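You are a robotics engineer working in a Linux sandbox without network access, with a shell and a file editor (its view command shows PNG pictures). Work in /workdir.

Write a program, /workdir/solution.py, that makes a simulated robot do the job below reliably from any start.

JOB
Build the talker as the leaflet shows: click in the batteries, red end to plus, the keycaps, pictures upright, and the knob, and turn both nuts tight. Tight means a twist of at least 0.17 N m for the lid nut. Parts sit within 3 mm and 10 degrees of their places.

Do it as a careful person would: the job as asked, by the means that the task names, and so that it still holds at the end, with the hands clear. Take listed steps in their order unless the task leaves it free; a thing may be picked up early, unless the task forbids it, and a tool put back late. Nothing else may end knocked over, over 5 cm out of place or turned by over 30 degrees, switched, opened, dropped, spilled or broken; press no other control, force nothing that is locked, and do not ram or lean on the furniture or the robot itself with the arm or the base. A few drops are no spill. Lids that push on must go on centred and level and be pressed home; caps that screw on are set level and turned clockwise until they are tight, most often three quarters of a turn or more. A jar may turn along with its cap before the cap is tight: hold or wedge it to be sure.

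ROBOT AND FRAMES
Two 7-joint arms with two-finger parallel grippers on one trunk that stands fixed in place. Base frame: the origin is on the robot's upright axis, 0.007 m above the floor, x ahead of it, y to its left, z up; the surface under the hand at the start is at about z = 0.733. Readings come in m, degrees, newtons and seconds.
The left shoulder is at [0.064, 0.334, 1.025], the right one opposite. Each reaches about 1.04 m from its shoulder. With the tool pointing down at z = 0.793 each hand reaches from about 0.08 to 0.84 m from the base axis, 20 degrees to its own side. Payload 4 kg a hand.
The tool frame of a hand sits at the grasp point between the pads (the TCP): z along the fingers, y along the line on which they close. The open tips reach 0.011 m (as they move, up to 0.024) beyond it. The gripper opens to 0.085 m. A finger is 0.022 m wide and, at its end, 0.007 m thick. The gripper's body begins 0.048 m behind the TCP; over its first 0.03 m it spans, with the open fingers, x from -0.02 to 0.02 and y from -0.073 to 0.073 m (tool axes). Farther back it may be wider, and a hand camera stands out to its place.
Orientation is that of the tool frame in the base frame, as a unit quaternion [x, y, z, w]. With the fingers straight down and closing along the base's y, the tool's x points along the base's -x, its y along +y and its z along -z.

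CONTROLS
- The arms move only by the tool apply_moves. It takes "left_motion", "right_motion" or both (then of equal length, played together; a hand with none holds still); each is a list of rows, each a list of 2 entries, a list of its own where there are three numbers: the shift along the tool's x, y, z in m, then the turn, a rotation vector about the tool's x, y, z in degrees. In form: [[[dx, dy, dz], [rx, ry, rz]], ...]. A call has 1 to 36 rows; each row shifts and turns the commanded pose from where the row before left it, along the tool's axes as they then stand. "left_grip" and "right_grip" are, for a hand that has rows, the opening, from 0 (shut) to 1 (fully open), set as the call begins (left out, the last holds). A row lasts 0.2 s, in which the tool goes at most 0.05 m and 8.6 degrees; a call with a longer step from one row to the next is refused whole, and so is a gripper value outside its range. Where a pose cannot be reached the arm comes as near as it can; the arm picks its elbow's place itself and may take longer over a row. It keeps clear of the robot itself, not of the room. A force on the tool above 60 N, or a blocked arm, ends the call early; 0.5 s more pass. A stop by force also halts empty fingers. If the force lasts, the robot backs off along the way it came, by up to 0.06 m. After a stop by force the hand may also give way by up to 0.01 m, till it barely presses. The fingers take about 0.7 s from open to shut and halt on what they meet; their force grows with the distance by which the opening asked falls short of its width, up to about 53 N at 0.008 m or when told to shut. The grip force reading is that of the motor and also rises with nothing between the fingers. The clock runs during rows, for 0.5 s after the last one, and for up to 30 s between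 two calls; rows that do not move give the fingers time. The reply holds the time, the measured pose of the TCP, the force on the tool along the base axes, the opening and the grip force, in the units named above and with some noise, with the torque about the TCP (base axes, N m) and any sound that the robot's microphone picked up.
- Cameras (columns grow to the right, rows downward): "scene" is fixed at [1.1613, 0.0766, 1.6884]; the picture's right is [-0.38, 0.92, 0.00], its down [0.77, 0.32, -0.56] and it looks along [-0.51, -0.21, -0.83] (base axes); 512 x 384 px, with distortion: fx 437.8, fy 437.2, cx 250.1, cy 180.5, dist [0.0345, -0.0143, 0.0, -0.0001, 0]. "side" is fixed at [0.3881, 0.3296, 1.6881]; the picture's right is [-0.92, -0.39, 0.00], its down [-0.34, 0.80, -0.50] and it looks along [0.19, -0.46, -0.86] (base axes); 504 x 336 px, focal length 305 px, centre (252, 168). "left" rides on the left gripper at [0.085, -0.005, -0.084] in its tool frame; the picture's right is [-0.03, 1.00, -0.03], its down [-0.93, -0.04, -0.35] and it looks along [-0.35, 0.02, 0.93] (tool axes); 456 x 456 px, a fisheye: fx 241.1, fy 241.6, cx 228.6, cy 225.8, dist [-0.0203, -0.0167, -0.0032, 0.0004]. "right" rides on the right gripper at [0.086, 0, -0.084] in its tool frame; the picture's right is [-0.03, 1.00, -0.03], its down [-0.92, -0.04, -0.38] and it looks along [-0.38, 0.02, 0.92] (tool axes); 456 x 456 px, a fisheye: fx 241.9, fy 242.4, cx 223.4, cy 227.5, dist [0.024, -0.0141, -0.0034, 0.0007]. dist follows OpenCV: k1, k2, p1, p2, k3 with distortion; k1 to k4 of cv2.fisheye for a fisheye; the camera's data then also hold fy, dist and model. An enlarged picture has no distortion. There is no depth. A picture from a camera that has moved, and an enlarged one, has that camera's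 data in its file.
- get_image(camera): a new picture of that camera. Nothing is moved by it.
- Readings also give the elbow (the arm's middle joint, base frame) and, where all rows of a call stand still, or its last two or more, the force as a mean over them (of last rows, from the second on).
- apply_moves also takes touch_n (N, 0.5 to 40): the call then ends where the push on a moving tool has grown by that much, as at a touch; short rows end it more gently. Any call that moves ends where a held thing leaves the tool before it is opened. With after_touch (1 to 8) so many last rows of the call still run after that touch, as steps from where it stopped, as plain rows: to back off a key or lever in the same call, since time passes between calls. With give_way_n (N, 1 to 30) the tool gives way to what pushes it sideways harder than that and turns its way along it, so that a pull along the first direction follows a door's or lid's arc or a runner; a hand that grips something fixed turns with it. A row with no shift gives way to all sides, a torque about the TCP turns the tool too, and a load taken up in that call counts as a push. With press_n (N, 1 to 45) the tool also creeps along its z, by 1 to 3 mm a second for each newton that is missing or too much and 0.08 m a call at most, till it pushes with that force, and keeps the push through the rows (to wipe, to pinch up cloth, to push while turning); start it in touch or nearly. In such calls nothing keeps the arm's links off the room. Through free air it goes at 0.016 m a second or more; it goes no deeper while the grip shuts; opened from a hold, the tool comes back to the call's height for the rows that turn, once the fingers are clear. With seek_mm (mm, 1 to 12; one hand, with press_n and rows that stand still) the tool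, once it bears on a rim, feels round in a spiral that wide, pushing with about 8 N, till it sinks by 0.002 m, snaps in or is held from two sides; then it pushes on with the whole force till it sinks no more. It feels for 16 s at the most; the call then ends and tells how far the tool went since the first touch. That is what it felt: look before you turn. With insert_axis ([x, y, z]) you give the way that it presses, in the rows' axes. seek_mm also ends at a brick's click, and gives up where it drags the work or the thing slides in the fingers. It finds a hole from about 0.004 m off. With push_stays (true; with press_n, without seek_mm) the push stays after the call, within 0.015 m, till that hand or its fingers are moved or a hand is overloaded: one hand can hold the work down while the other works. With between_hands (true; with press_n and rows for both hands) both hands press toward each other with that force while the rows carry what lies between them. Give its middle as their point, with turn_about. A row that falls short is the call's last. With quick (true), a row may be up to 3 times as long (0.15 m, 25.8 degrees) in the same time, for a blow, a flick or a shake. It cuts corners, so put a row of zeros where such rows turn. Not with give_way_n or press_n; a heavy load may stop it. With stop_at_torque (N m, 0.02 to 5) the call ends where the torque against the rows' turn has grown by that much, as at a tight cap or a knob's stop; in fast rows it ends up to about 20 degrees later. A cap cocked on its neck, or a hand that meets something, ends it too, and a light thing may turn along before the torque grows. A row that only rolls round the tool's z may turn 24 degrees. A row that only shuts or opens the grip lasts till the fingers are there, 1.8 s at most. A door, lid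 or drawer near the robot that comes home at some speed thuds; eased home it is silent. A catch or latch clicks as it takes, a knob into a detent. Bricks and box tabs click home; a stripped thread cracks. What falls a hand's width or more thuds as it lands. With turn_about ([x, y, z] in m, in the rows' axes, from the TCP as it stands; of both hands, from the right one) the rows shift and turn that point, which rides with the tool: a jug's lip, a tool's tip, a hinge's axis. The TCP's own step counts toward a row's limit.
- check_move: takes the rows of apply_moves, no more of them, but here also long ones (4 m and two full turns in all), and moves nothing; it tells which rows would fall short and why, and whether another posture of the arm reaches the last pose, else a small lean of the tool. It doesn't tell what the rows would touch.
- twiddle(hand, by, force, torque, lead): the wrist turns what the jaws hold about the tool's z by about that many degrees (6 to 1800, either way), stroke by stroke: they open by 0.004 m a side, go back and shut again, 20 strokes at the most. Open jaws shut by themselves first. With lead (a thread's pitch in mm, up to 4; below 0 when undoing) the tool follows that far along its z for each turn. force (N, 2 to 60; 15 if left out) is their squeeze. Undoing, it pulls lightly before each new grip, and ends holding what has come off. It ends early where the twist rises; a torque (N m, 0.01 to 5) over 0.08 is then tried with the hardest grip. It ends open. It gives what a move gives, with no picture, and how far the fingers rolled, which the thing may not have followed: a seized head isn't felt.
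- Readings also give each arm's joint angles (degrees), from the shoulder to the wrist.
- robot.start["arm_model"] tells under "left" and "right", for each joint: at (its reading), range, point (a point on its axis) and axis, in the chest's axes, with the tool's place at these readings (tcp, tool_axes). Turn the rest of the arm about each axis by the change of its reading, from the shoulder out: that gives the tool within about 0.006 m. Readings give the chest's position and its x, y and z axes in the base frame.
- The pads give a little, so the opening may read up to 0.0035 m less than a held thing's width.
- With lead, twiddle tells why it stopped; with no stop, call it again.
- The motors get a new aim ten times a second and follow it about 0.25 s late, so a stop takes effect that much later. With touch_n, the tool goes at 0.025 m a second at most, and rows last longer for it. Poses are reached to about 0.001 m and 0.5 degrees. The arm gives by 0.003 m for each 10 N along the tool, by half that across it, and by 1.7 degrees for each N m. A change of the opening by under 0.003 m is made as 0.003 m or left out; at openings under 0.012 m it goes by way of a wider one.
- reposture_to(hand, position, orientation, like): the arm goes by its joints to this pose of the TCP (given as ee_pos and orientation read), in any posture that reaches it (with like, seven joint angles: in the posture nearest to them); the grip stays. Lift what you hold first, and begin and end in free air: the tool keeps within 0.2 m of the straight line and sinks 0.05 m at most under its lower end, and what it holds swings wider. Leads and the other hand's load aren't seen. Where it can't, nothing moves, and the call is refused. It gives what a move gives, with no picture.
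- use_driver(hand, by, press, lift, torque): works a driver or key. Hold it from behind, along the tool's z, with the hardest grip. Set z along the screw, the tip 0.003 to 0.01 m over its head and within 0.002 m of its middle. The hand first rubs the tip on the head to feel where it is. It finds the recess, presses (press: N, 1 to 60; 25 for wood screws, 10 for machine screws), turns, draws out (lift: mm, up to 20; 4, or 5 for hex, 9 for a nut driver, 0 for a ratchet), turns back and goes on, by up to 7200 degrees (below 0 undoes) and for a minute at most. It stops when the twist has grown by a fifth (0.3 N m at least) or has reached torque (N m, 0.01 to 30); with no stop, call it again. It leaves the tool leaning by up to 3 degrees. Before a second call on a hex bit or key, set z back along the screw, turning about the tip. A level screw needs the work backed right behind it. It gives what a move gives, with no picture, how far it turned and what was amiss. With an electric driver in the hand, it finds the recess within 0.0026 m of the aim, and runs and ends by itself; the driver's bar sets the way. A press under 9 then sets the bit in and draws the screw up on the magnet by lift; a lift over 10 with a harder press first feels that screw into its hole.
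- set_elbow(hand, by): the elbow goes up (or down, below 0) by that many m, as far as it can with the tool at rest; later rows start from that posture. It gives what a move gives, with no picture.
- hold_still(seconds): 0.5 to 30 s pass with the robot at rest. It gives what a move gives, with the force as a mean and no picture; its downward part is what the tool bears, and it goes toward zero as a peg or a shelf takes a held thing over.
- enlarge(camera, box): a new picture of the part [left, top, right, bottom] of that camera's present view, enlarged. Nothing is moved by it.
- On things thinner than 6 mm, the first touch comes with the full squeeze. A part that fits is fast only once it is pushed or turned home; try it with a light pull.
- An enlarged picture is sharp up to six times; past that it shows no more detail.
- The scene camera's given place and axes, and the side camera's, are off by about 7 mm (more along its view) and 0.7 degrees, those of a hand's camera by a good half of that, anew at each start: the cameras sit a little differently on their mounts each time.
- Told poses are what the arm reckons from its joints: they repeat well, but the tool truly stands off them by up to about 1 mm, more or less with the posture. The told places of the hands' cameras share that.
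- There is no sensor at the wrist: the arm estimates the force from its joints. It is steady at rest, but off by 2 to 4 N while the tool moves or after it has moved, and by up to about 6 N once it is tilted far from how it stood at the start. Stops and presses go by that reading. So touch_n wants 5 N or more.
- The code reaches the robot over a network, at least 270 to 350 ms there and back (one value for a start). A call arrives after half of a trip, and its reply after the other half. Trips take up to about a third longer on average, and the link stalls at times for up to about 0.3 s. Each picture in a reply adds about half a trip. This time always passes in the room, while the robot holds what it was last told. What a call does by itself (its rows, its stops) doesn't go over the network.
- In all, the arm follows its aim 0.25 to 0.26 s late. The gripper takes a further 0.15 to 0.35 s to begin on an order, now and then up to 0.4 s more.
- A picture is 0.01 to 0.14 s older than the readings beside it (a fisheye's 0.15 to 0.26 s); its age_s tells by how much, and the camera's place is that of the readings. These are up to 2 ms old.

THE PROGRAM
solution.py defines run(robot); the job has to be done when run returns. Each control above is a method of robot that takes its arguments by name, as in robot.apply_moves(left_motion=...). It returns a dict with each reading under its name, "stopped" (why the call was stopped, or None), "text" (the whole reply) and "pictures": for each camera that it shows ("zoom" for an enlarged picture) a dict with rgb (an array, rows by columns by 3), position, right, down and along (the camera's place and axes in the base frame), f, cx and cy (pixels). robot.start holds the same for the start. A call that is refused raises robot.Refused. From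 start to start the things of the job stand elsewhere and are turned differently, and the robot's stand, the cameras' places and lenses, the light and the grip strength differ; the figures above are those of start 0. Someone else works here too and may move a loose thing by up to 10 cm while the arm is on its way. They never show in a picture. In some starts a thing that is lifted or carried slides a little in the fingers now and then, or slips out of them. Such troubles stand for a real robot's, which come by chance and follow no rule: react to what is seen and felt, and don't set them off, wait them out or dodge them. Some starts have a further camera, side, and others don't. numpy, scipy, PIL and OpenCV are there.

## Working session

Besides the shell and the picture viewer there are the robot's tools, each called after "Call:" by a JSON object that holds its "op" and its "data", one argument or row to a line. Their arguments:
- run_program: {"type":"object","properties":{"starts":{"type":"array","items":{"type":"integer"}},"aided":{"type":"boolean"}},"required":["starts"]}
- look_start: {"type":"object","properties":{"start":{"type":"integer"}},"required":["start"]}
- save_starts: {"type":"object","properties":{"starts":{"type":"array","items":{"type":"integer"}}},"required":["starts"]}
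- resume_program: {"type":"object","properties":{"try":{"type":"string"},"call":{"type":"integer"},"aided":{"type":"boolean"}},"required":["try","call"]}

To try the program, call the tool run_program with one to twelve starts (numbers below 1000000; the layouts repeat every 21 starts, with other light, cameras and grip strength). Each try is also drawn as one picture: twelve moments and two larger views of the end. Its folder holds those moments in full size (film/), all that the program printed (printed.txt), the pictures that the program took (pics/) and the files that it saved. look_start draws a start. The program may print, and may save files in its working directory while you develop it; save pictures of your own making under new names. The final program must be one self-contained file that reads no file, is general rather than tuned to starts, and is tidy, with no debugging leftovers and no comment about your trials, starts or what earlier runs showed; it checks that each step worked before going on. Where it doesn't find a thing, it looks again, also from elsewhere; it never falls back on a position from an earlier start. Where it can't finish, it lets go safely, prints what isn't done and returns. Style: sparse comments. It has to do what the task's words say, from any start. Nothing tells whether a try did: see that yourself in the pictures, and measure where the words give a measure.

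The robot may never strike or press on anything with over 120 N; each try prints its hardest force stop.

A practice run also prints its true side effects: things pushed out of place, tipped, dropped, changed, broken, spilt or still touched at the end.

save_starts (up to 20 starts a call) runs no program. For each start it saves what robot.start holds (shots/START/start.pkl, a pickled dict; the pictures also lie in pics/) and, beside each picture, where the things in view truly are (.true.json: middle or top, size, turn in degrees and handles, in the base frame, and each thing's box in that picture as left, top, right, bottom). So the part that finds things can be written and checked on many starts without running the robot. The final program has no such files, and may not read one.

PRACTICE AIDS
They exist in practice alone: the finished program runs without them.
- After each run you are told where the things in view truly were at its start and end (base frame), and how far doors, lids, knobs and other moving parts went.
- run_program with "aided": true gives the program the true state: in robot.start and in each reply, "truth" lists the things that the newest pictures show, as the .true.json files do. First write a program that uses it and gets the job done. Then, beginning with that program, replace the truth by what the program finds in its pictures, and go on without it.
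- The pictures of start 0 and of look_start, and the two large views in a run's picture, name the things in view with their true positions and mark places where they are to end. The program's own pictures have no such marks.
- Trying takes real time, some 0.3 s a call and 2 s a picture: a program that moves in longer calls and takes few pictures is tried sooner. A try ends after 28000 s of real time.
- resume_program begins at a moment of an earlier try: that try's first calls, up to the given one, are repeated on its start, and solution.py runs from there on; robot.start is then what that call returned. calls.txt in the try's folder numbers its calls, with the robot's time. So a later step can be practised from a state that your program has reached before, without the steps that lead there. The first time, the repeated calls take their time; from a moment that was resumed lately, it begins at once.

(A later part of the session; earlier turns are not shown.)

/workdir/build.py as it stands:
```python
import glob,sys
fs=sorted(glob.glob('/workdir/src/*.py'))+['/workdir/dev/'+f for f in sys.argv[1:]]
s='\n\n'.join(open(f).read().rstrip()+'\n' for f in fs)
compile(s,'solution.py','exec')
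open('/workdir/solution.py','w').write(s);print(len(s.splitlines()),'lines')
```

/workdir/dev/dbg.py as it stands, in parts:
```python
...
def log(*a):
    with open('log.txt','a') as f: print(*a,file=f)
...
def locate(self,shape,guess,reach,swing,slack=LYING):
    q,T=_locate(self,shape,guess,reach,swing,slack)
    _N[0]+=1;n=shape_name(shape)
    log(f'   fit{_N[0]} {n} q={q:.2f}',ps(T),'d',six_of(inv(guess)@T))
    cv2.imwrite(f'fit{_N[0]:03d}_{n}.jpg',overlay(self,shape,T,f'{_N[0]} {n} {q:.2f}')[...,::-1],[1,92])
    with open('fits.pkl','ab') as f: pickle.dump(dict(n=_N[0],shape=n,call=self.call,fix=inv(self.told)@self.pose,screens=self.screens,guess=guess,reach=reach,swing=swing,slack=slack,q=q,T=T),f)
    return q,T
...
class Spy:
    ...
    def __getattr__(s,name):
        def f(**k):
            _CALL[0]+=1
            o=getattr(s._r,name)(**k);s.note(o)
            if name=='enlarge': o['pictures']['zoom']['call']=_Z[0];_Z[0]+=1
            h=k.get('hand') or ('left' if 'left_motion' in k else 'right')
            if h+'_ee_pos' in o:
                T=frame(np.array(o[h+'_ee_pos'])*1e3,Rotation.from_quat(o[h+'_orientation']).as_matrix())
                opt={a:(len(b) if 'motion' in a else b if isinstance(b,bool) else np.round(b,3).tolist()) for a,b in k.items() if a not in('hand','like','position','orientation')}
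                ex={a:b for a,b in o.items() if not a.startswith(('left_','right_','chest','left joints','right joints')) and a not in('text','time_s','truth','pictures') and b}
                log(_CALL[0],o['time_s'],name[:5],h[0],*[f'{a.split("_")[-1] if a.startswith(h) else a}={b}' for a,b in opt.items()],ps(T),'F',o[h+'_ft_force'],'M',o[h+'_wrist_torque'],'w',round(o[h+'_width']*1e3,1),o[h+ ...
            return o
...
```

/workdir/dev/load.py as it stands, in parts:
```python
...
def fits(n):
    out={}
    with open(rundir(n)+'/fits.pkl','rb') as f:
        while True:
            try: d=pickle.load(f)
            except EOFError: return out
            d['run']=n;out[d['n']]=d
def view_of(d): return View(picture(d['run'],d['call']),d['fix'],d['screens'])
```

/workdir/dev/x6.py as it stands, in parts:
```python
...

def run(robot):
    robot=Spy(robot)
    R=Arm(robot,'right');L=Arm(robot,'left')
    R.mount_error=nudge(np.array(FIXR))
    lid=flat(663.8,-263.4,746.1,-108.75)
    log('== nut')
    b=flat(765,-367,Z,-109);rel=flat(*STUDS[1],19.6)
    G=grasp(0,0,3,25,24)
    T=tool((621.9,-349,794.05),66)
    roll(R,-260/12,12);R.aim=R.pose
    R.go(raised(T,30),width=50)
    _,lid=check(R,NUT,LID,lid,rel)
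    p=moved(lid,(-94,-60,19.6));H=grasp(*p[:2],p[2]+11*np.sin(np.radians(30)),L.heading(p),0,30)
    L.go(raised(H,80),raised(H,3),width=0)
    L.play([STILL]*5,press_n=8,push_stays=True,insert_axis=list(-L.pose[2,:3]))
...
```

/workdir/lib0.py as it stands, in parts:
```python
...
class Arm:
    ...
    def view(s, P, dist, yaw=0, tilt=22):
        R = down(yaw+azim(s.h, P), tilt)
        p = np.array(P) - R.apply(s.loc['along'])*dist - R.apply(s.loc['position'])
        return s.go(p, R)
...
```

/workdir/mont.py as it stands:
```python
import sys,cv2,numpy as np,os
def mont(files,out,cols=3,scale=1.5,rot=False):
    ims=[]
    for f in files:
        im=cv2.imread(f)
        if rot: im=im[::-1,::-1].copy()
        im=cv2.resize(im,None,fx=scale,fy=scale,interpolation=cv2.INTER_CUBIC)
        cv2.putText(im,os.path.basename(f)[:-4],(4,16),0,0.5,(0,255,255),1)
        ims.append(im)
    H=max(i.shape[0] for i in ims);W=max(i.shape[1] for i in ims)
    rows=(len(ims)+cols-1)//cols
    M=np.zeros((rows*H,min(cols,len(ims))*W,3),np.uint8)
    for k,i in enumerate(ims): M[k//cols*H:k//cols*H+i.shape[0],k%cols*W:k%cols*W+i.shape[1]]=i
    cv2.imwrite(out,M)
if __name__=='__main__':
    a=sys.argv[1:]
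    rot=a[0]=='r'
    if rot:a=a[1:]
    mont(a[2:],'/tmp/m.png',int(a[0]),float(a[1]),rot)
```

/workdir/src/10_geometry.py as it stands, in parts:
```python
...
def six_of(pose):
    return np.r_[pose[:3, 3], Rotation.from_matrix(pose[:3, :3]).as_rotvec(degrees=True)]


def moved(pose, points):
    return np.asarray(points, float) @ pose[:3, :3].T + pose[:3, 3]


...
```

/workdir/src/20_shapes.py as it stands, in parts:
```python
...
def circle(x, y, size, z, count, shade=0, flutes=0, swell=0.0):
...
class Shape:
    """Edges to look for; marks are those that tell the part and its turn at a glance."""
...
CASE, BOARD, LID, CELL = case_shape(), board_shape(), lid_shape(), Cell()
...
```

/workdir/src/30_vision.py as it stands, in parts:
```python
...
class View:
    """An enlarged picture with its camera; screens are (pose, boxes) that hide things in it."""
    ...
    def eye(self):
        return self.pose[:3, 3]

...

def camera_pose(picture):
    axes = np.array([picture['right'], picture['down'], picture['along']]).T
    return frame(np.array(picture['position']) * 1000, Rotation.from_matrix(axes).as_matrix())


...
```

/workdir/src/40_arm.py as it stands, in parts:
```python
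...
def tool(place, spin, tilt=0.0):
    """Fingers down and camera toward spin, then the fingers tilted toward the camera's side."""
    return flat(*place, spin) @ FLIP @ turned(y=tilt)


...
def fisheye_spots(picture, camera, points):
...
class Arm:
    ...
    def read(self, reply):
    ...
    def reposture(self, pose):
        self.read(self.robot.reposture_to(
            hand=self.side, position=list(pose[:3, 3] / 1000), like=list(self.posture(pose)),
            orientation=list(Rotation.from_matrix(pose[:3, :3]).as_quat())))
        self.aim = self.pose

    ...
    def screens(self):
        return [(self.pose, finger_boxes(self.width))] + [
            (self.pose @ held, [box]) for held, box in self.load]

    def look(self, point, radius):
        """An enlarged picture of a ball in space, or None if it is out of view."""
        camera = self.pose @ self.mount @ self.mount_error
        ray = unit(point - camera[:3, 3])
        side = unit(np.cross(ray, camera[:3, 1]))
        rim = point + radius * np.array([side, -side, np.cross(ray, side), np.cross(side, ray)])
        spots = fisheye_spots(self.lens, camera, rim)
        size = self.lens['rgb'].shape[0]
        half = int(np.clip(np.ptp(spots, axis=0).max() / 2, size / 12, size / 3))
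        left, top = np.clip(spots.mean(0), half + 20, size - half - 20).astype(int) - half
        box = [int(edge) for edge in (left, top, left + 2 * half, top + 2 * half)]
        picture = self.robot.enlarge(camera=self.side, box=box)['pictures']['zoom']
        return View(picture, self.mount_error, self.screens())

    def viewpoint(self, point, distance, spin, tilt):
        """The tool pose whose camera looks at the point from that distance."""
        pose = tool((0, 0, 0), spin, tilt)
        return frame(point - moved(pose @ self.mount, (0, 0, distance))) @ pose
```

View /tmp/m1.png

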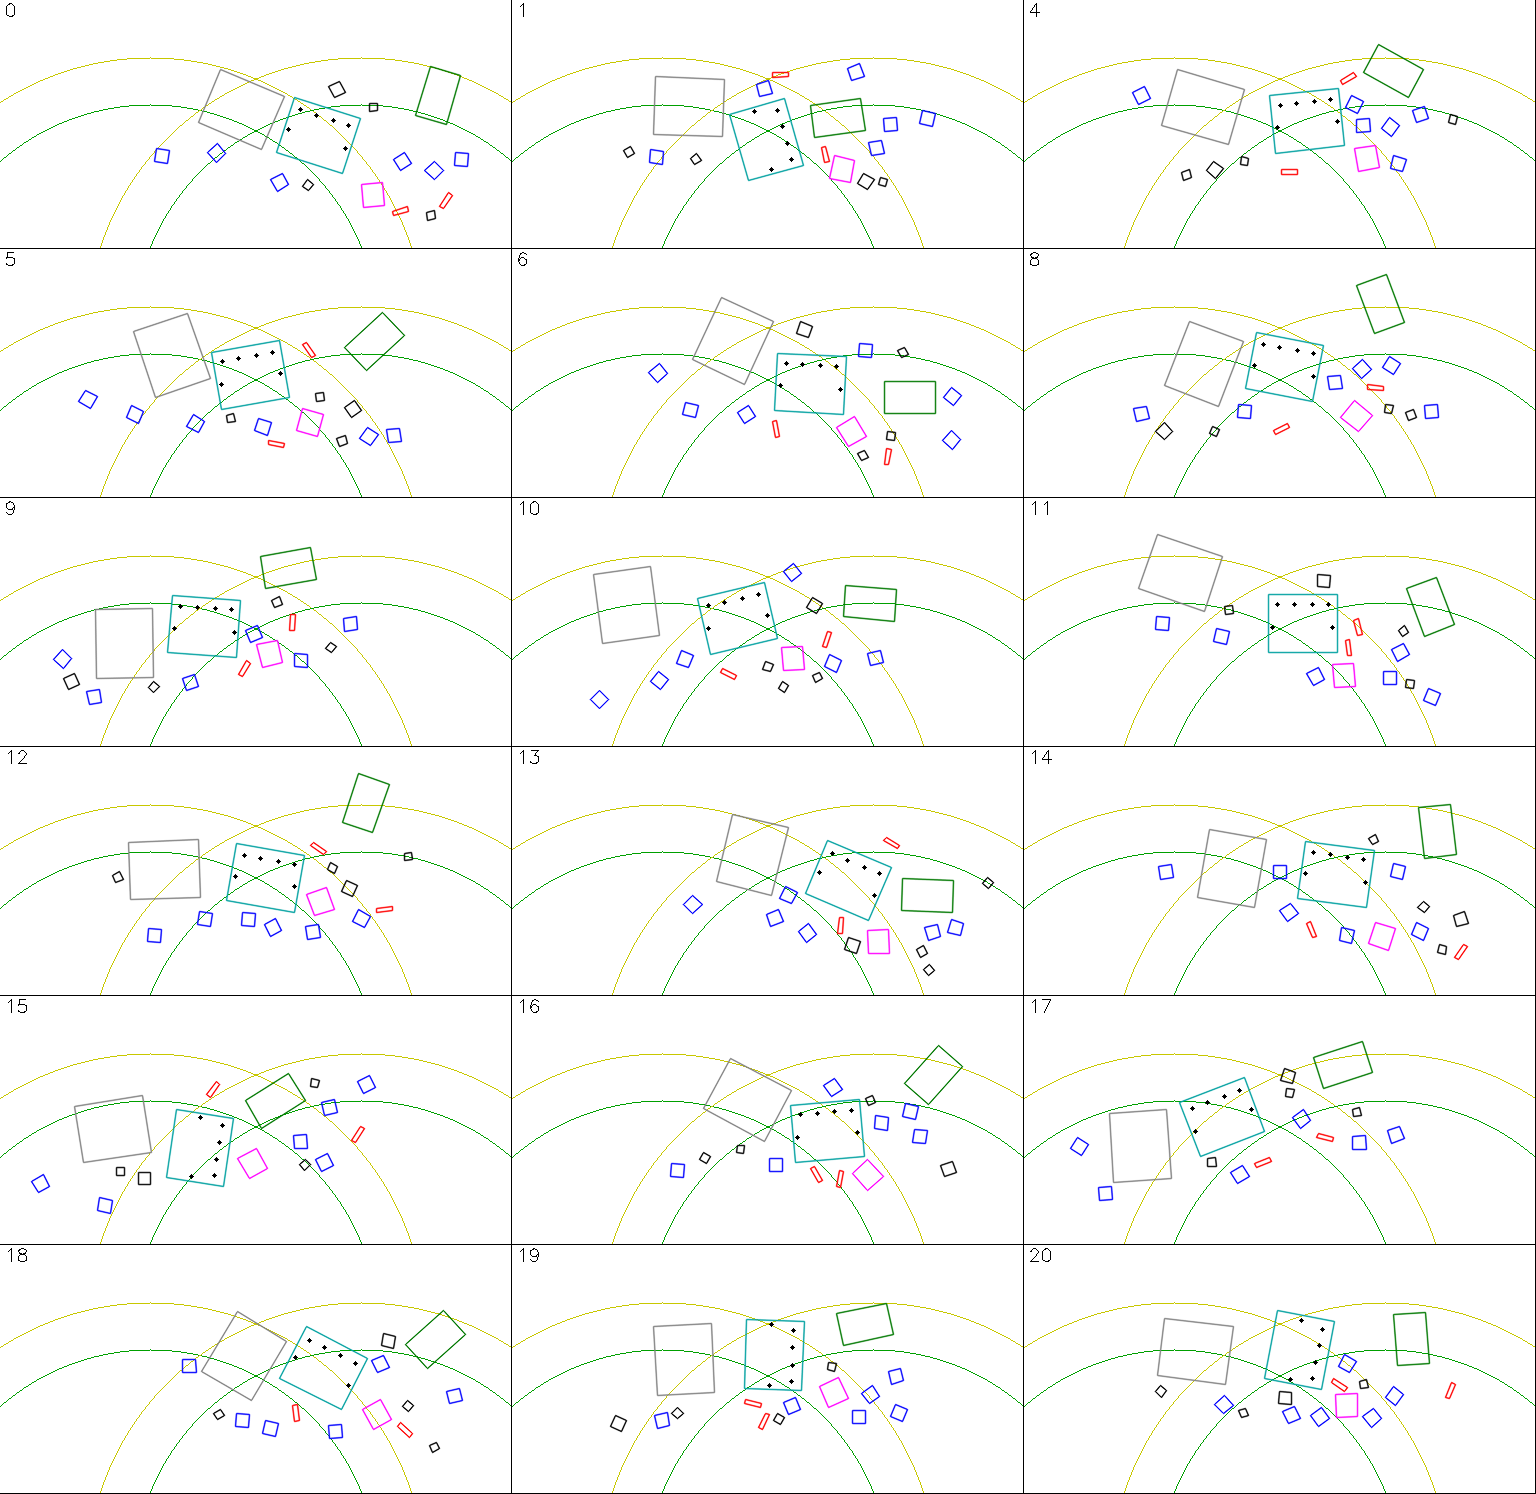

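View /tmp/m.png

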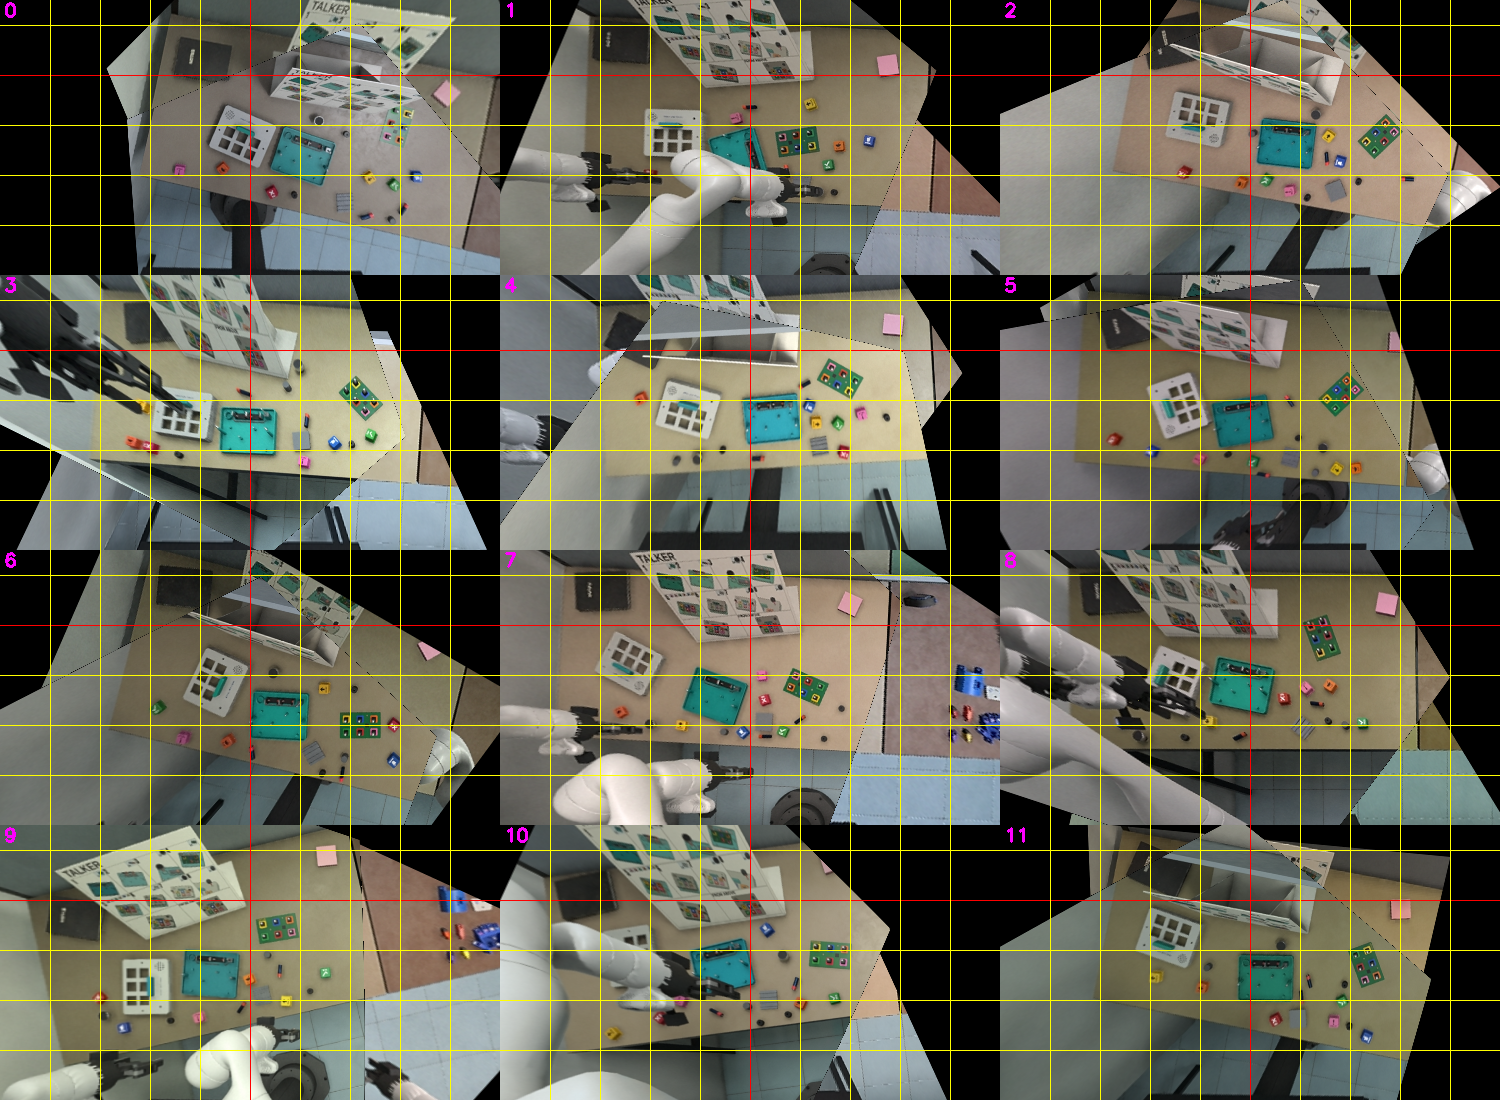

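```bash
cd /workdir && python3 - <<'E'
import pickle,numpy as np
for s in range(24):
    d=pickle.load(open(f'shots/{s}/start.pkl','rb'))
    print(s,d['left_ee_pos'],d['left_elbow'],d['left_joint angles'][2::4],'|',d['right_ee_pos'],d['right_joint angles'][2::4])
E
grep -h "l motion\|repos l" runs/012*/log.txt | sed -e 's/ F .* j3,7/ j3,7/' | cut -c1-330 | tail -4
```

```text
0 [0.3743, 0.0365, 1.0314] [0.1551, 0.2451, 1.426] [1.6, 137.6] | [0.492, -0.4266, 1.0736] [65.3, -144.2]
1 [0.5392, 0.0715, 1.0405] [0.3549, 0.325, 1.3251] [-62.7, 126.8] | [0.4965, -0.3831, 1.0321] [71.0, -144.6]
2 [0.5225, 0.1499, 1.0302] [0.2799, 0.347, 1.383] [-41.9, 142.0] | [0.4725, -0.2693, 1.028] [-82.1, 134.5]
3 [0.4865, 0.2417, 1.0427] [0.2141, 0.3868, 1.4121] [-43.6, 153.3] | [0.4464, -0.111, 1.0437] [-34.7, 138.7]
4 [0.4394, 0.1359, 1.0518] [0.1981, 0.327, 1.422] [-32.6, 142.9] | [0.4827, -0.2506, 0.998] [-49.4, 149.5]
5 [0.4436, 0.1217, 1.0688] [0.2112, 0.3301, 1.4181] [-38.4, 139.3] | [0.4974, -0.2196, 1.0018] [-66.0, 136.0]
6 [0.5094, 0.1887, 0.9749] [0.277, 0.3761, 1.382] [-44.9, 142.2] | [0.4694, -0.2754, 1.0693] [-76.1, 142.8]
7 [0.5609, 0.2788, 0.9782] [0.335, 0.498, 1.295] [-77.1, 136.8] | [0.4449, -0.1156, 1.0763] [-28.0, 142.4]
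8 [0.5114, 0.1842, 0.9741] [0.277, 0.368, 1.3829] [-42.3, 143.0] | [0.4385, -0.1376, 1.0541] [-38.4, 141.1]
9 [0.4314, 0.1602, 1.0655] [0.1771, 0.337, 1.4291] [-33.3, 146.5] | [0.5083, -0.1909, 1.0048] [-50.3, 141.4]
10 [0.5026, 0.3746, 1.0456] [0.2089, 0.279, 1.4151] [39.9, -160.7] | [0.5262, -0.1335, 1.026] [-37.8, 142.1]
11 [0.5126, 0.1806, 1.0353] [0.2681, 0.3739, 1.3879] [-48.0, 142.8] | [0.4654, -0.2806, 1.059] [-79.7, 140.8]
12 [0.5045, 0.2014, 0.9909] [0.2732, 0.3981, 1.382] [-52.1, 140.9] | [0.5544, -0.2928, 0.9821] [-65.0, 144.9]
13 [0.3734, -0.0452, 1.0133] [0.167, 0.1779, 1.4021] [10.3, 134.0] | [0.4278, -0.4916, 1.0629] [46.9, -143.8]
14 [0.4385, 0.1374, 1.0549] [0.2009, 0.336, 1.4211] [-37.7, 141.4] | [0.436, -0.3241, 1.0795] [-85.9, 146.7]
15 [0.5002, 0.3973, 1.0344] [0.2261, 0.2549, 1.4041] [54.3, -151.3] | [0.4517, -0.0876, 1.0488] [-21.6, 140.9]
16 [0.4382, 0.1371, 1.0511] [0.2031, 0.3359, 1.421] [-37.9, 141.2] | [0.4855, -0.3631, 1.0027] [66.6, -148.2]
17 [0.5122, 0.3618, 1.0072] [0.2359, 0.233, 1.395] [54.8, -153.9] | [0.4796, -0.554, 1.0192] [37.0, -137.6]
18 [0.4981, 0.217, 0.9849] [0.253, 0.3868, 1.3939] [-44.5, 146.4] | [0.5097, -0.1898, 1.0419] [-40.7, 147.4]
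19 [0.5238, 0.1438, 0.9912] [0.291, 0.341, 1.3762] [-39.7, 141.0] | [0.4906, -0.3048, 0.9994] [-66.6, 147.0]
20 [0.451, 0.0907, 1.0742] [0.2069, 0.287, 1.4169] [-19.6, 142.5] | [0.5563, -0.2897, 0.9723] [-64.5, 144.0]
21 [0.3739, 0.043, 1.0548] [0.1641, 0.2683, 1.4281] [-12.2, 134.2] | [0.4217, -0.4875, 1.0628] [47.9, -144.2]
22 [0.5334, 0.1027, 1.0161] [0.2921, 0.298, 1.3739] [-30.4, 142.2] | [0.4642, -0.2835, 1.0329] [-84.6, 135.5]
23 [0.4423, 0.1251, 1.0409] [0.216, 0.3341, 1.4159] [-39.3, 138.6] | [0.5217, -0.3478, 1.002] [65.5, -149.3]
4 9.7 repos l [379.80 280.00 950.50 yaw -0.23 tilt 0.23] j3,7 2.8 -7.7  
53 103.8 apply l motion=18 [561.60 10.10 966.10 yaw -89.99 tilt 50.05] j3,7 -34.8 100.9  
55 106.6 apply l motion=4 [559.60 27.00 926.50 yaw -91.94 tilt 67.56] j3,7 -46.6 125.2 {'stopped': 'stopped in row 4 (left hand): the arm was blocked (upper arm on something outside); the commanded pose is now the measured one', 'stops so far': 1, 'stopped in row 4 (left hand)': 'the arm was blocked (upper arm on something outsi
```

```bash
cd /workdir && python3 - <<'E'
s=open('src/40_arm.py').read()
s=s.replace('''        box = [int(edge) for edge in (left, top, left + 2 * half, top + 2 * half)]
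        picture = self.robot.enlarge(camera=self.side, box=box)['pictures']['zoom']
        return View(picture, self.mount_error, self.screens())
''','''        picture = self.enlarge((left, top, left + 2 * half, top + 2 * half))
        return View(picture, self.mount_error, self.screens())

    def enlarge(self, box):
        box = np.clip(box, 0, self.lens['rgb'].shape[0]).astype(int).tolist()
        return self.robot.enlarge(camera=self.side, box=box)['pictures']['zoom']

    def scan(self):
        """One wide, sharp picture, pasted together from enlarged ones."""
        tile, focal, centre = 380, 760.0, np.array([760.0, 740.0])
        rgb = np.zeros((3 * tile, 4 * tile, 3), np.uint8)
        for top, left in itertools.product(range(0, 3 * tile, tile), range(0, 4 * tile, tile)):
            rows, columns = np.mgrid[top:top + tile, left:left + tile]
            slopes = (np.dstack([columns, rows]) + 0.5 - centre) / focal
            spots = fisheye_spots(self.lens, np.eye(4), np.dstack([slopes, np.ones_like(rows)]))
            part = self.enlarge([*spots.min((0, 1)) - 2, *spots.max((0, 1)) + 3])
            source = (slopes * part['f'] + (part['cx'], part['cy']) - 0.5).astype(np.float32)
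            rgb[rows, columns] = cv2.remap(np.asarray(part['rgb'], np.uint8), source, None,
                                           cv2.INTER_CUBIC, borderMode=cv2.BORDER_REPLICATE)
        return View(dict(part, rgb=rgb, f=focal, cx=centre[0], cy=centre[1]),
                    self.mount_error, self.screens())
''').replace('''in space, or None if it is out of view."""''','''in space."""''')
open('src/40_arm.py','w').write(s)
s=open('dev/dbg.py').read()
s=s.replace("log(_CALL[0],o['time_s'],","log(_CALL[0],o['time_s'],f'({time.time()-_T0:.0f})',").replace("_N=[0];","_T0=time.time();_N=[0];")
s+='''
_scan=Arm.scan;_S=[0]
def scan(self):
    v=_scan(self);_S[0]+=1
    cv2.imwrite(f'scan{_S[0]}.png',v.rgb[...,::-1])
    pickle.dump(dict(side=self.side,told=v.told,fix=self.mount_error,f=v.focal,c=v.centre+.5,screens=v.screens),open(f'scan{_S[0]}.pkl','wb'))
    log('scan',_S[0],f'({time.time()-_T0:.0f})')
    return v
Arm.scan=scan
'''
open('dev/dbg.py','w').write(s)
open('dev/x7.py','w').write('''
def run(robot):
    robot=Spy(robot)
    R=Arm(robot,'right');L=Arm(robot,'left')
    R.reposture(tool((510,-300,1170),0,22));L.reposture(tool((510,210,1170),0,22))
    R.scan();L.scan()
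''')
E
python3 build.py dbg.py x7.py
```

```text
701 lines
```

Call:
{"op": "run_program", "data": {
  "starts": [0,9],
  "aided": true
}}

```text
start 0: the program ran to its end; ended at 30 s after 28 calls; force stops 0; side effects: none; picture: runs/019_start0/film.png
truly, at the start (base frame, m): talker case middle [0.677, -0.195, 0.755], turned -108.0 degrees; speaker middle [0.821, -0.253, 0.744], turned 25.0 degrees; switch board middle [0.802, -0.57, 0.743], turned 164.0 degrees; talker lid middle [0.757, 0.046, 0.752], turned -113.0 degrees; battery middle [0.472, -0.594, 0.74], turned -32.0 degrees; battery middle [0.44, -0.451, 0.74], turned -73.0 degrees; more keycap middle [0.595, -0.458, 0.741], turned 34.0 degrees; drink keycap middle [0.601, -0.643, 0.741], turned -3.0 degrees; eat keycap middle [0.622, 0.123, 0.741], turned -138.0 degrees; yes keycap middle [0.567, -0.557, 0.741], turned 134.0 degrees; no keycap middle [0.531, -0.074, 0.741], turned -60.0 degrees; help keycap middle [0.613, 0.295, 0.741], turned 82.0 degrees; lid nut middle [0.521, -0.163, 0.739], turned -37.0 degrees; lid nut middle [0.765, -0.367, 0.739], turned 1.0 degrees; volume knob middle [0.427, -0.547, 0.742], turned -79.0 degrees; battery rest middle [0.49, -0.366, 0.737], turned -86.0 degrees
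truly, at the end (base frame, m): talker case middle [0.677, -0.195, 0.755], turned -108.0 degrees; speaker middle [0.821, -0.253, 0.744], turned 25.0 degrees; switch board middle [0.802, -0.57, 0.743], turned 164.0 degrees; talker lid middle [0.757, 0.046, 0.752], turned -113.0 degrees; battery middle [0.472, -0.594, 0.74], turned -32.0 degrees; battery middle [0.44, -0.451, 0.74], turned -73.0 degrees; more keycap middle [0.595, -0.458, 0.741], turned 34.0 degrees; drink keycap middle [0.601, -0.643, 0.741], turned -3.0 degrees; eat keycap middle [0.622, 0.123, 0.741], turned -138.0 degrees; yes keycap middle [0.567, -0.557, 0.741], turned 134.0 degrees; no keycap middle [0.531, -0.074, 0.741], turned -60.0 degrees; help keycap middle [0.613, 0.295, 0.741], turned 82.0 degrees; lid nut middle [0.521, -0.163, 0.739], turned -37.0 degrees; lid nut middle [0.765, -0.367, 0.739], turned 1.0 degrees; volume knob middle [0.427, -0.547, 0.742], turned -79.0 degrees; battery rest middle [0.49, -0.366, 0.737], turned -86.0 degrees

start 9: the program ran to its end; ended at 30 s after 28 calls; force stops 0; side effects: none; picture: runs/019_start9/film.png
truly, at the start (base frame, m): talker case middle [0.698, 0.161, 0.768], turned -94.0 degrees; speaker middle [0.526, 0.577, 0.757], turned 114.0 degrees; switch board middle [0.881, -0.101, 0.756], turned -80.0 degrees; talker lid middle [0.644, 0.411, 0.766], turned -179.0 degrees; battery middle [0.566, 0.036, 0.754], turned -33.0 degrees; battery middle [0.711, -0.114, 0.754], turned 176.0 degrees; more keycap middle [0.592, -0.141, 0.755], turned -2.0 degrees; drink keycap middle [0.478, 0.506, 0.755], turned -78.0 degrees; eat keycap middle [0.676, 0.006, 0.755], turned -67.0 degrees; yes keycap middle [0.706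, -0.295, 0.755], turned 97.0 degrees; no keycap middle [0.597, 0.604, 0.755], turned -133.0 degrees; help keycap middle [0.524, 0.205, 0.755], turned 108.0 degrees; lid nut middle [0.633, -0.235, 0.753], turned 141.0 degrees; lid nut middle [0.51, 0.32, 0.753], turned 139.0 degrees; volume knob middle [0.774, -0.065, 0.755], turned -158.0 degrees; battery rest middle [0.613, -0.043, 0.751], turned -77.0 degrees
truly, at the end (base frame, m): talker case middle [0.698, 0.161, 0.768], turned -94.0 degrees; speaker middle [0.526, 0.577, 0.757], turned 114.0 degrees; switch board middle [0.881, -0.101, 0.756], turned -80.0 degrees; talker lid middle [0.644, 0.411, 0.766], turned -179.0 degrees; battery middle [0.566, 0.036, 0.754], turned -33.0 degrees; battery middle [0.711, -0.114, 0.754], turned 176.0 degrees; more keycap middle [0.592, -0.141, 0.755], turned -2.0 degrees; drink keycap middle [0.478, 0.506, 0.755], turned -78.0 degrees; eat keycap middle [0.676, 0.006, 0.755], turned -67.0 degrees; yes keycap middle [0.706, -0.295, 0.755], turned 97.0 degrees; no keycap middle [0.597, 0.604, 0.755], turned -133.0 degrees; help keycap middle [0.524, 0.205, 0.755], turned 108.0 degrees; lid nut middle [0.633, -0.235, 0.753], turned 141.0 degrees; lid nut middle [0.51, 0.32, 0.753], turned 139.0 degrees; volume knob middle [0.774, -0.065, 0.755], turned -158.0 degrees
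```

```bash
cd /workdir; ls runs; cat runs/019*/log.txt runs/020*/log.txt | cut -c1-200; python3 mont.py 2 0.5 runs/019*/scan2.png runs/019*/scan1.png runs/020*/scan2.png runs/020*/scan1.png && echo ok; for f in runs/019*/pics/*zoom.json; do python3 -c "
import json,sys,cv2
d=json.load(open('$f'));print(round(d['f']),cv2.imread('$f'[:-4]+'png').shape[:2],end=' ')"; done
```

```text
003_start0
004_start0
006_start0
007_start0
008_start2
009_start0
010_start0
011_start0
012_start0
013_start0
014_start0
015_start0
016_start0
017_start0
018_start0
019_start0
019_start9
3 8.8 (6) repos r [509.90 -299.80 1169.90 yaw -0.02 tilt 21.79] F [-1.5, 0.8, -1.0] M [-0.14, -0.17, -0.13] w 85.2 0.0 j3,7 9.1 -4.6  
4 17.8 (11) repos l [510.30 209.90 1170.10 yaw 0.15 tilt 22.15] F [1.3, 0.1, -0.6] M [0.1, 0.1, -0.07] w 85.2 0.0 j3,7 3.7 -20.3  
scan 1 (19)
scan 2 (28)
3 9.2 (6) repos r [510.00 -299.60 1169.80 yaw -0.12 tilt 21.90] F [0.5, -1.2, -1.6] M [0.13, -0.04, 0.23] w 85.2 0.1 j3,7 -7.0 -5.9  
4 18.6 (12) repos l [510.00 210.40 1169.90 yaw -0.12 tilt 22.01] F [1.5, 0.4, -0.1] M [0.07, 0.08, -0.15] w 85.2 0.0 j3,7 -2.4 -20.7  
scan 1 (19)
scan 2 (28)
501 (456, 456) 680 (456, 456) 682 (456, 456) 500 (456, 456) 691 (456, 456) 802 (456, 456) 803 (456, 456) 701 (456, 456) 664 (456, 456) 792 (456, 456) 796 (456, 456) 668 (456, 456) 438 (456, 456) 651 (456, 456) 649 (456, 456) 442 (456, 456) 670 (456, 456) 795 (456, 456) 795 (456, 456) 660 (456, 456) 634 (456, 456) 778 (456, 456) 778 (456, 456) 625 (456, 456) 446 (456, 456) 656 (456, 456) 655 (456, 456) 449 (456, 456) 662 (456, 456) 797 (456, 456) 796 (456, 456) 671 (456, 456) 632 (456, 456) 784 (456, 456) 783 (456, 456) 639 (456, 456) 463 (456, 456) 665 (456, 456) 665 (456, 456) 462 (456, 456) 674 (456, 456) 798 (456, 456) 797 (456, 456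) 668 (456, 456) 642 (456, 456) 785 (456, 456) 785 (456, 456) 640 (456, 456) cat: 'runs/020*/log.txt': No such file or directory
[ WARN:0@0.112] global loadsave.cpp:275 findDecoder imread_('runs/020*/scan2.png'): can't open/read file: check file path/integrity
Traceback (most recent call last):
  File "/workdir/mont.py", line 19, in <module>
    mont(a[2:],'/tmp/m.png',int(a[0]),float(a[1]),rot)
    ~~~~^^^^^^^^^^^^^^^^^^^^^^^^^^^^^^^^^^^^^^^^^^^^^^
  File "/workdir/mont.py", line 7, in mont
    im=cv2.resize(im,None,fx=scale,fy=scale,interpolation=cv2.INTER_CUBIC)
cv2.error: OpenCV(4.12.0) /io/opencv/modules/imgproc/src/resize.cpp:4208: error: (-215:Assertion failed) !ssize.empty() in function 'resize'
```

```bash
cd /workdir && python3 mont.py 2 0.5 runs/019_start0/scan2.png runs/019_start0/scan1.png runs/019_start9/scan2.png runs/019_start9/scan1.png && echo ok
```

```text
ok
```

View /tmp/m.png

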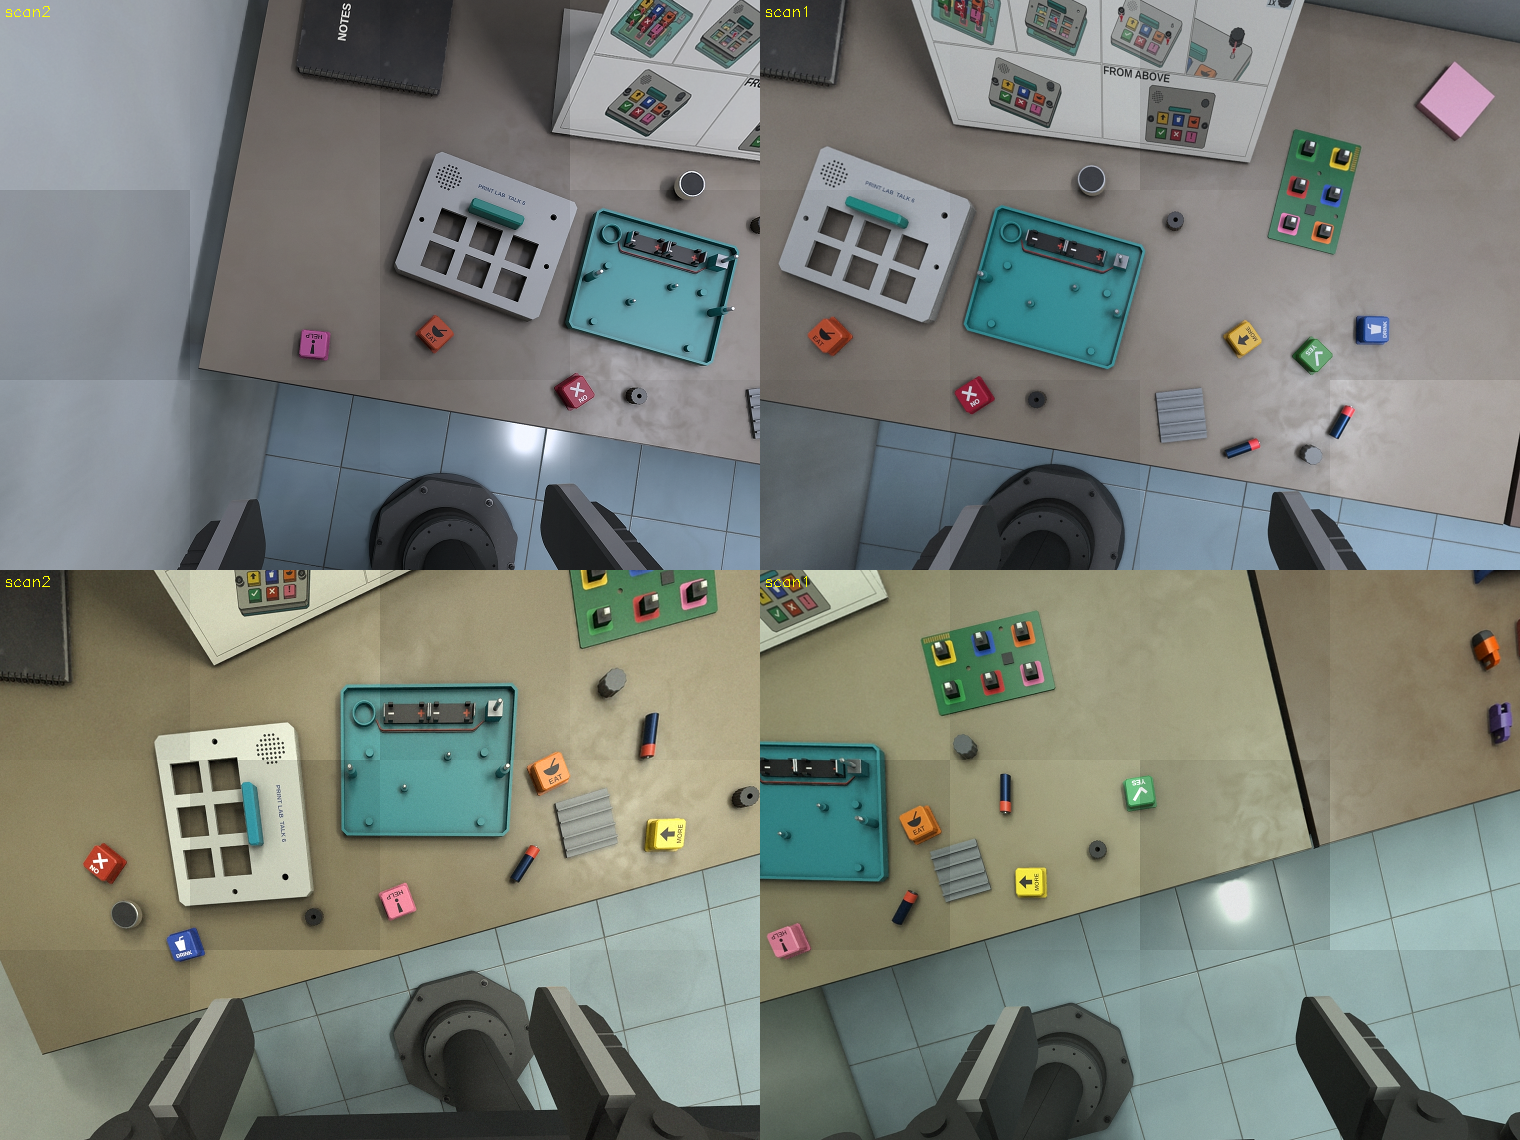

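```bash
cd /workdir/dev && cat > t2.py <<'E'
from load import *
for r in (11,13):
  for n,d in fits(r).items():
    if d['shape']=='CELL':
        v=view_of(d);o=f"{r} {n} z{d['guess'][2,3]:.1f} eye {moved(inv(d['guess']),v.eye).round()} "
        for sl in ((5,5,.01,.01,.01,10),(5,5,3,.01,.01,10),(5,5,3,.01,3,10)):
            q,T=v.locate(CELL,d['guess'],5,5,sl);o+=f"| {q:.2f} {six_of(inv(d['guess'])@T)[[0,1,2,4]]}"
        print(o)
for r in (14,15,16):
  for n,d in fits(r).items():
    if d['shape']=='NUT' and d['q']>.5:
        v=view_of(d);o=f"{r} {n} z{d['guess'][2,3]:.1f} "
        for D in (23.05,22.85):
            S=Shape((24, 24, 12), 12, [circle(0, 0, D, 11.9, 72, 0, 18, 0.35),circle(0, 0, 6.6, 12, 28)], period=20)
            q,T=v.locate(S,d['guess'],5,10,d['slack']);o+=f"| {q:.2f} {T[:3,3]}"
        print(o)
E
python3 t2.py; grep REL ../runs/013*/log.txt
```

```text
11 1 z740.4 eye [ 88.  -1. 142.] | 0.93 [-0.68 -0.11 -0.   -0.  ]| 0.95 [-0.91 -0.12 -0.47 -0.  ]| 0.96 [-0.81 -0.12 -0.32 -0.12]
11 2 z785.7 eye [ 88.  -1. 102.] | 0.67 [ 0.64  0.89 -0.   -0.  ]| 0.66 [ 0.39  0.85 -0.38 -0.  ]| 0.65 [ 0.6   0.85 -0.14 -0.19]
11 4 z750.8 eye [ 88.  -2. 146.] | 0.63 [-0.09  0.06  0.   -0.  ]| 0.66 [ 0.25  0.1   0.68 -0.  ]| 0.80 [ 1.77  0.51  2.53 -2.15]
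11 6 z740.4 eye [ 88.  -3. 140.] | 0.92 [-1.   -0.35 -0.   -0.  ]| 0.94 [-1.27 -0.33 -0.54  0.  ]| 0.94 [-1.31 -0.33 -0.6   0.05]
11 7 z785.2 eye [ 88.  -1. 101.] | 0.63 [-0.11  0.47  0.   -0.  ]| 0.67 [0.48 0.49 0.91 0.  ]| 0.69 [0.17 0.48 0.53 0.2 ]
11 9 z750.9 eye [ 88.  -2. 144.] | 0.67 [-0.12  0.04  0.    0.  ]| 0.72 [ 0.28  0.07  0.78 -0.  ]| 0.76 [ 2.13  0.05  3.08 -2.46]
13 3 z740.4 eye [ 87.  -3. 141.] | 0.94 [-0.76 -0.3  -0.   -0.  ]| 0.97 [-0.99 -0.3  -0.47 -0.  ]| 0.97 [-0.91 -0.3  -0.34 -0.1 ]
13 4 z783.2 eye [ 87.  -2. 102.] | 0.60 [-0.59  0.59  0.    0.  ]| 0.66 [ 0.14  0.55  1.1  -0.  ]| 0.65 [ 0.15  0.54  1.07 -0.1 ]
13 6 z750.8 eye [ 87.   0. 146.] | 0.67 [ 0.95  0.05  0.   -0.  ]| 0.67 [ 1.3   0.06  0.69 -0.  ]| 0.81 [ 2.95  0.12  2.8  -2.32]
13 8 z740.4 eye [ 89.  -3. 141.] | 0.93 [-1.12 -0.17 -0.   -0.  ]| 0.92 [-1.26 -0.16 -0.25 -0.  ]| 0.94 [-1.24 -0.16 -0.22 -0.02]
13 9 z786.0 eye [ 88.  -2. 102.] | 0.64 [-0.16 -0.37  0.    0.  ]| 0.67 [ 0.02 -0.38  0.25 -0.  ]| 0.65 [ 0.26 -0.37  0.5  -0.22]
13 11 z750.9 eye [ 88.  -3. 146.] | 0.73 [0.17 0.08 0.   0.  ]| 0.75 [-0.36  0.33 -1.08 -0.  ]| 0.75 [ 1.29  0.02  1.72 -1.03]
14 1 z733.3 | 0.85 [ 520.28 -163.58  732.44]| 0.85 [ 520.38 -163.34  732.69]
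14 2 z794.5 | 0.85 [ 682.5  -170.77  794.73]| 0.91 [ 682.75 -170.12  795.48]
15 1 z733.3 | 0.90 [ 520.53 -163.78  732.19]| 0.91 [ 520.49 -163.26  732.94]
15 2 z732.2 | 0.91 [ 519.43 -163.21  731.75]| 0.98 [ 519.41 -163.06  731.79]
15 3 z795.2 | 0.85 [ 681.14 -171.46  795.46]| 0.94 [ 681.09 -170.74  796.24]
15 5 z765.9 | 0.96 [ 682.73 -169.7   766.6 ]| 0.93 [ 682.65 -169.    767.58]
15 7 z765.9 | 0.93 [ 681.21 -168.82  765.39]| 0.96 [ 681.1  -168.18  766.29]
15 9 z765.9 | 0.88 [ 682.32 -170.93  764.56]| 0.91 [ 682.21 -170.49  765.23]
16 1 z733.3 | 0.77 [ 764.85 -366.08  732.  ]| 0.87 [ 764.88 -366.73  732.98]
16 2 z795.5 | 0.77 [ 622.05 -348.35  795.58]| 0.78 [ 622.11 -349.12  796.42]
REL [-24.41  58.07  20.18   0.11  -2.32   1.04]
REL [30.63 58.06 19.37  0.04 -1.04  0.04]
REL [-78.88  58.42   5.87  -0.06  -0.17   0.03]
REL [ -0.19 -29.53  11.82  -0.07   0.24  -0.24]
REL [-54.13  25.07  13.53   0.05  -0.14  -0.31]
REL [-0.06 25.08 12.7   0.13 -0.38  0.09]
REL [53.98 25.31 12.84  0.24 -0.36  0.  ]
REL [-54.05 -25.67  11.91  -0.03  -0.53   0.65]
REL [ -0.05 -24.8   12.47   0.05  -0.42   0.12]
REL [ 54.07 -25.16  12.03   0.14  -0.2   -0.37]
```

```bash
cd /workdir && python3 - <<'E'
s=open('src/40_arm.py').read()
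a=s.index("    def scan(self):");b=s.index("    def viewpoint")
s=s[:a]+'''    def scan(self):
        """One wide, sharp picture, pasted together from enlarged ones at one exposure."""
        tile, focal, centre = 380, 760.0, np.array([760.0, 740.0])
        whole = self.robot.get_image(camera=self.side)['pictures'][self.side]
        rgb = np.zeros((3 * tile, 4 * tile, 3), np.uint8)
        for top, left in itertools.product(range(0, 3 * tile, tile), range(0, 4 * tile, tile)):
            rows, columns = np.mgrid[top:top + tile, left:left + tile]
            slopes = (np.dstack([columns, rows]) + 0.5 - centre) / focal
            spots = fisheye_spots(whole, np.eye(4), np.dstack([slopes, np.ones_like(rows)]))
            part = self.enlarge([*spots.min((0, 1)) - 2, *spots.max((0, 1)) + 3])
            sharp = sampled(part['rgb'], slopes * part['f'] + (part['cx'], part['cy']) - 0.5)
            gain = np.median((sampled(whole['rgb'], spots - 0.5) + 1) / (sharp + 1), (0, 1))
            rgb[rows, columns] = np.clip(sharp * gain, 0, 255)
        return View(dict(whole, rgb=rgb, f=focal, cx=centre[0], cy=centre[1]),
                    self.mount_error, self.screens())

'''+s[b:]
open('src/40_arm.py','w').write(s)
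s=open('src/30_vision.py').read()
s=s.replace('''def camera_pose(picture):''','''def sampled(image, spots):
    return cv2.remap(np.asarray(image, np.float32), spots.astype(np.float32), None, cv2.INTER_CUBIC,
                     borderMode=cv2.BORDER_REPLICATE).clip(0)


def camera_pose(picture):''')
open('src/30_vision.py','w').write(s)
E
python3 build.py dbg.py x7.py
```

```text
707 lines
```

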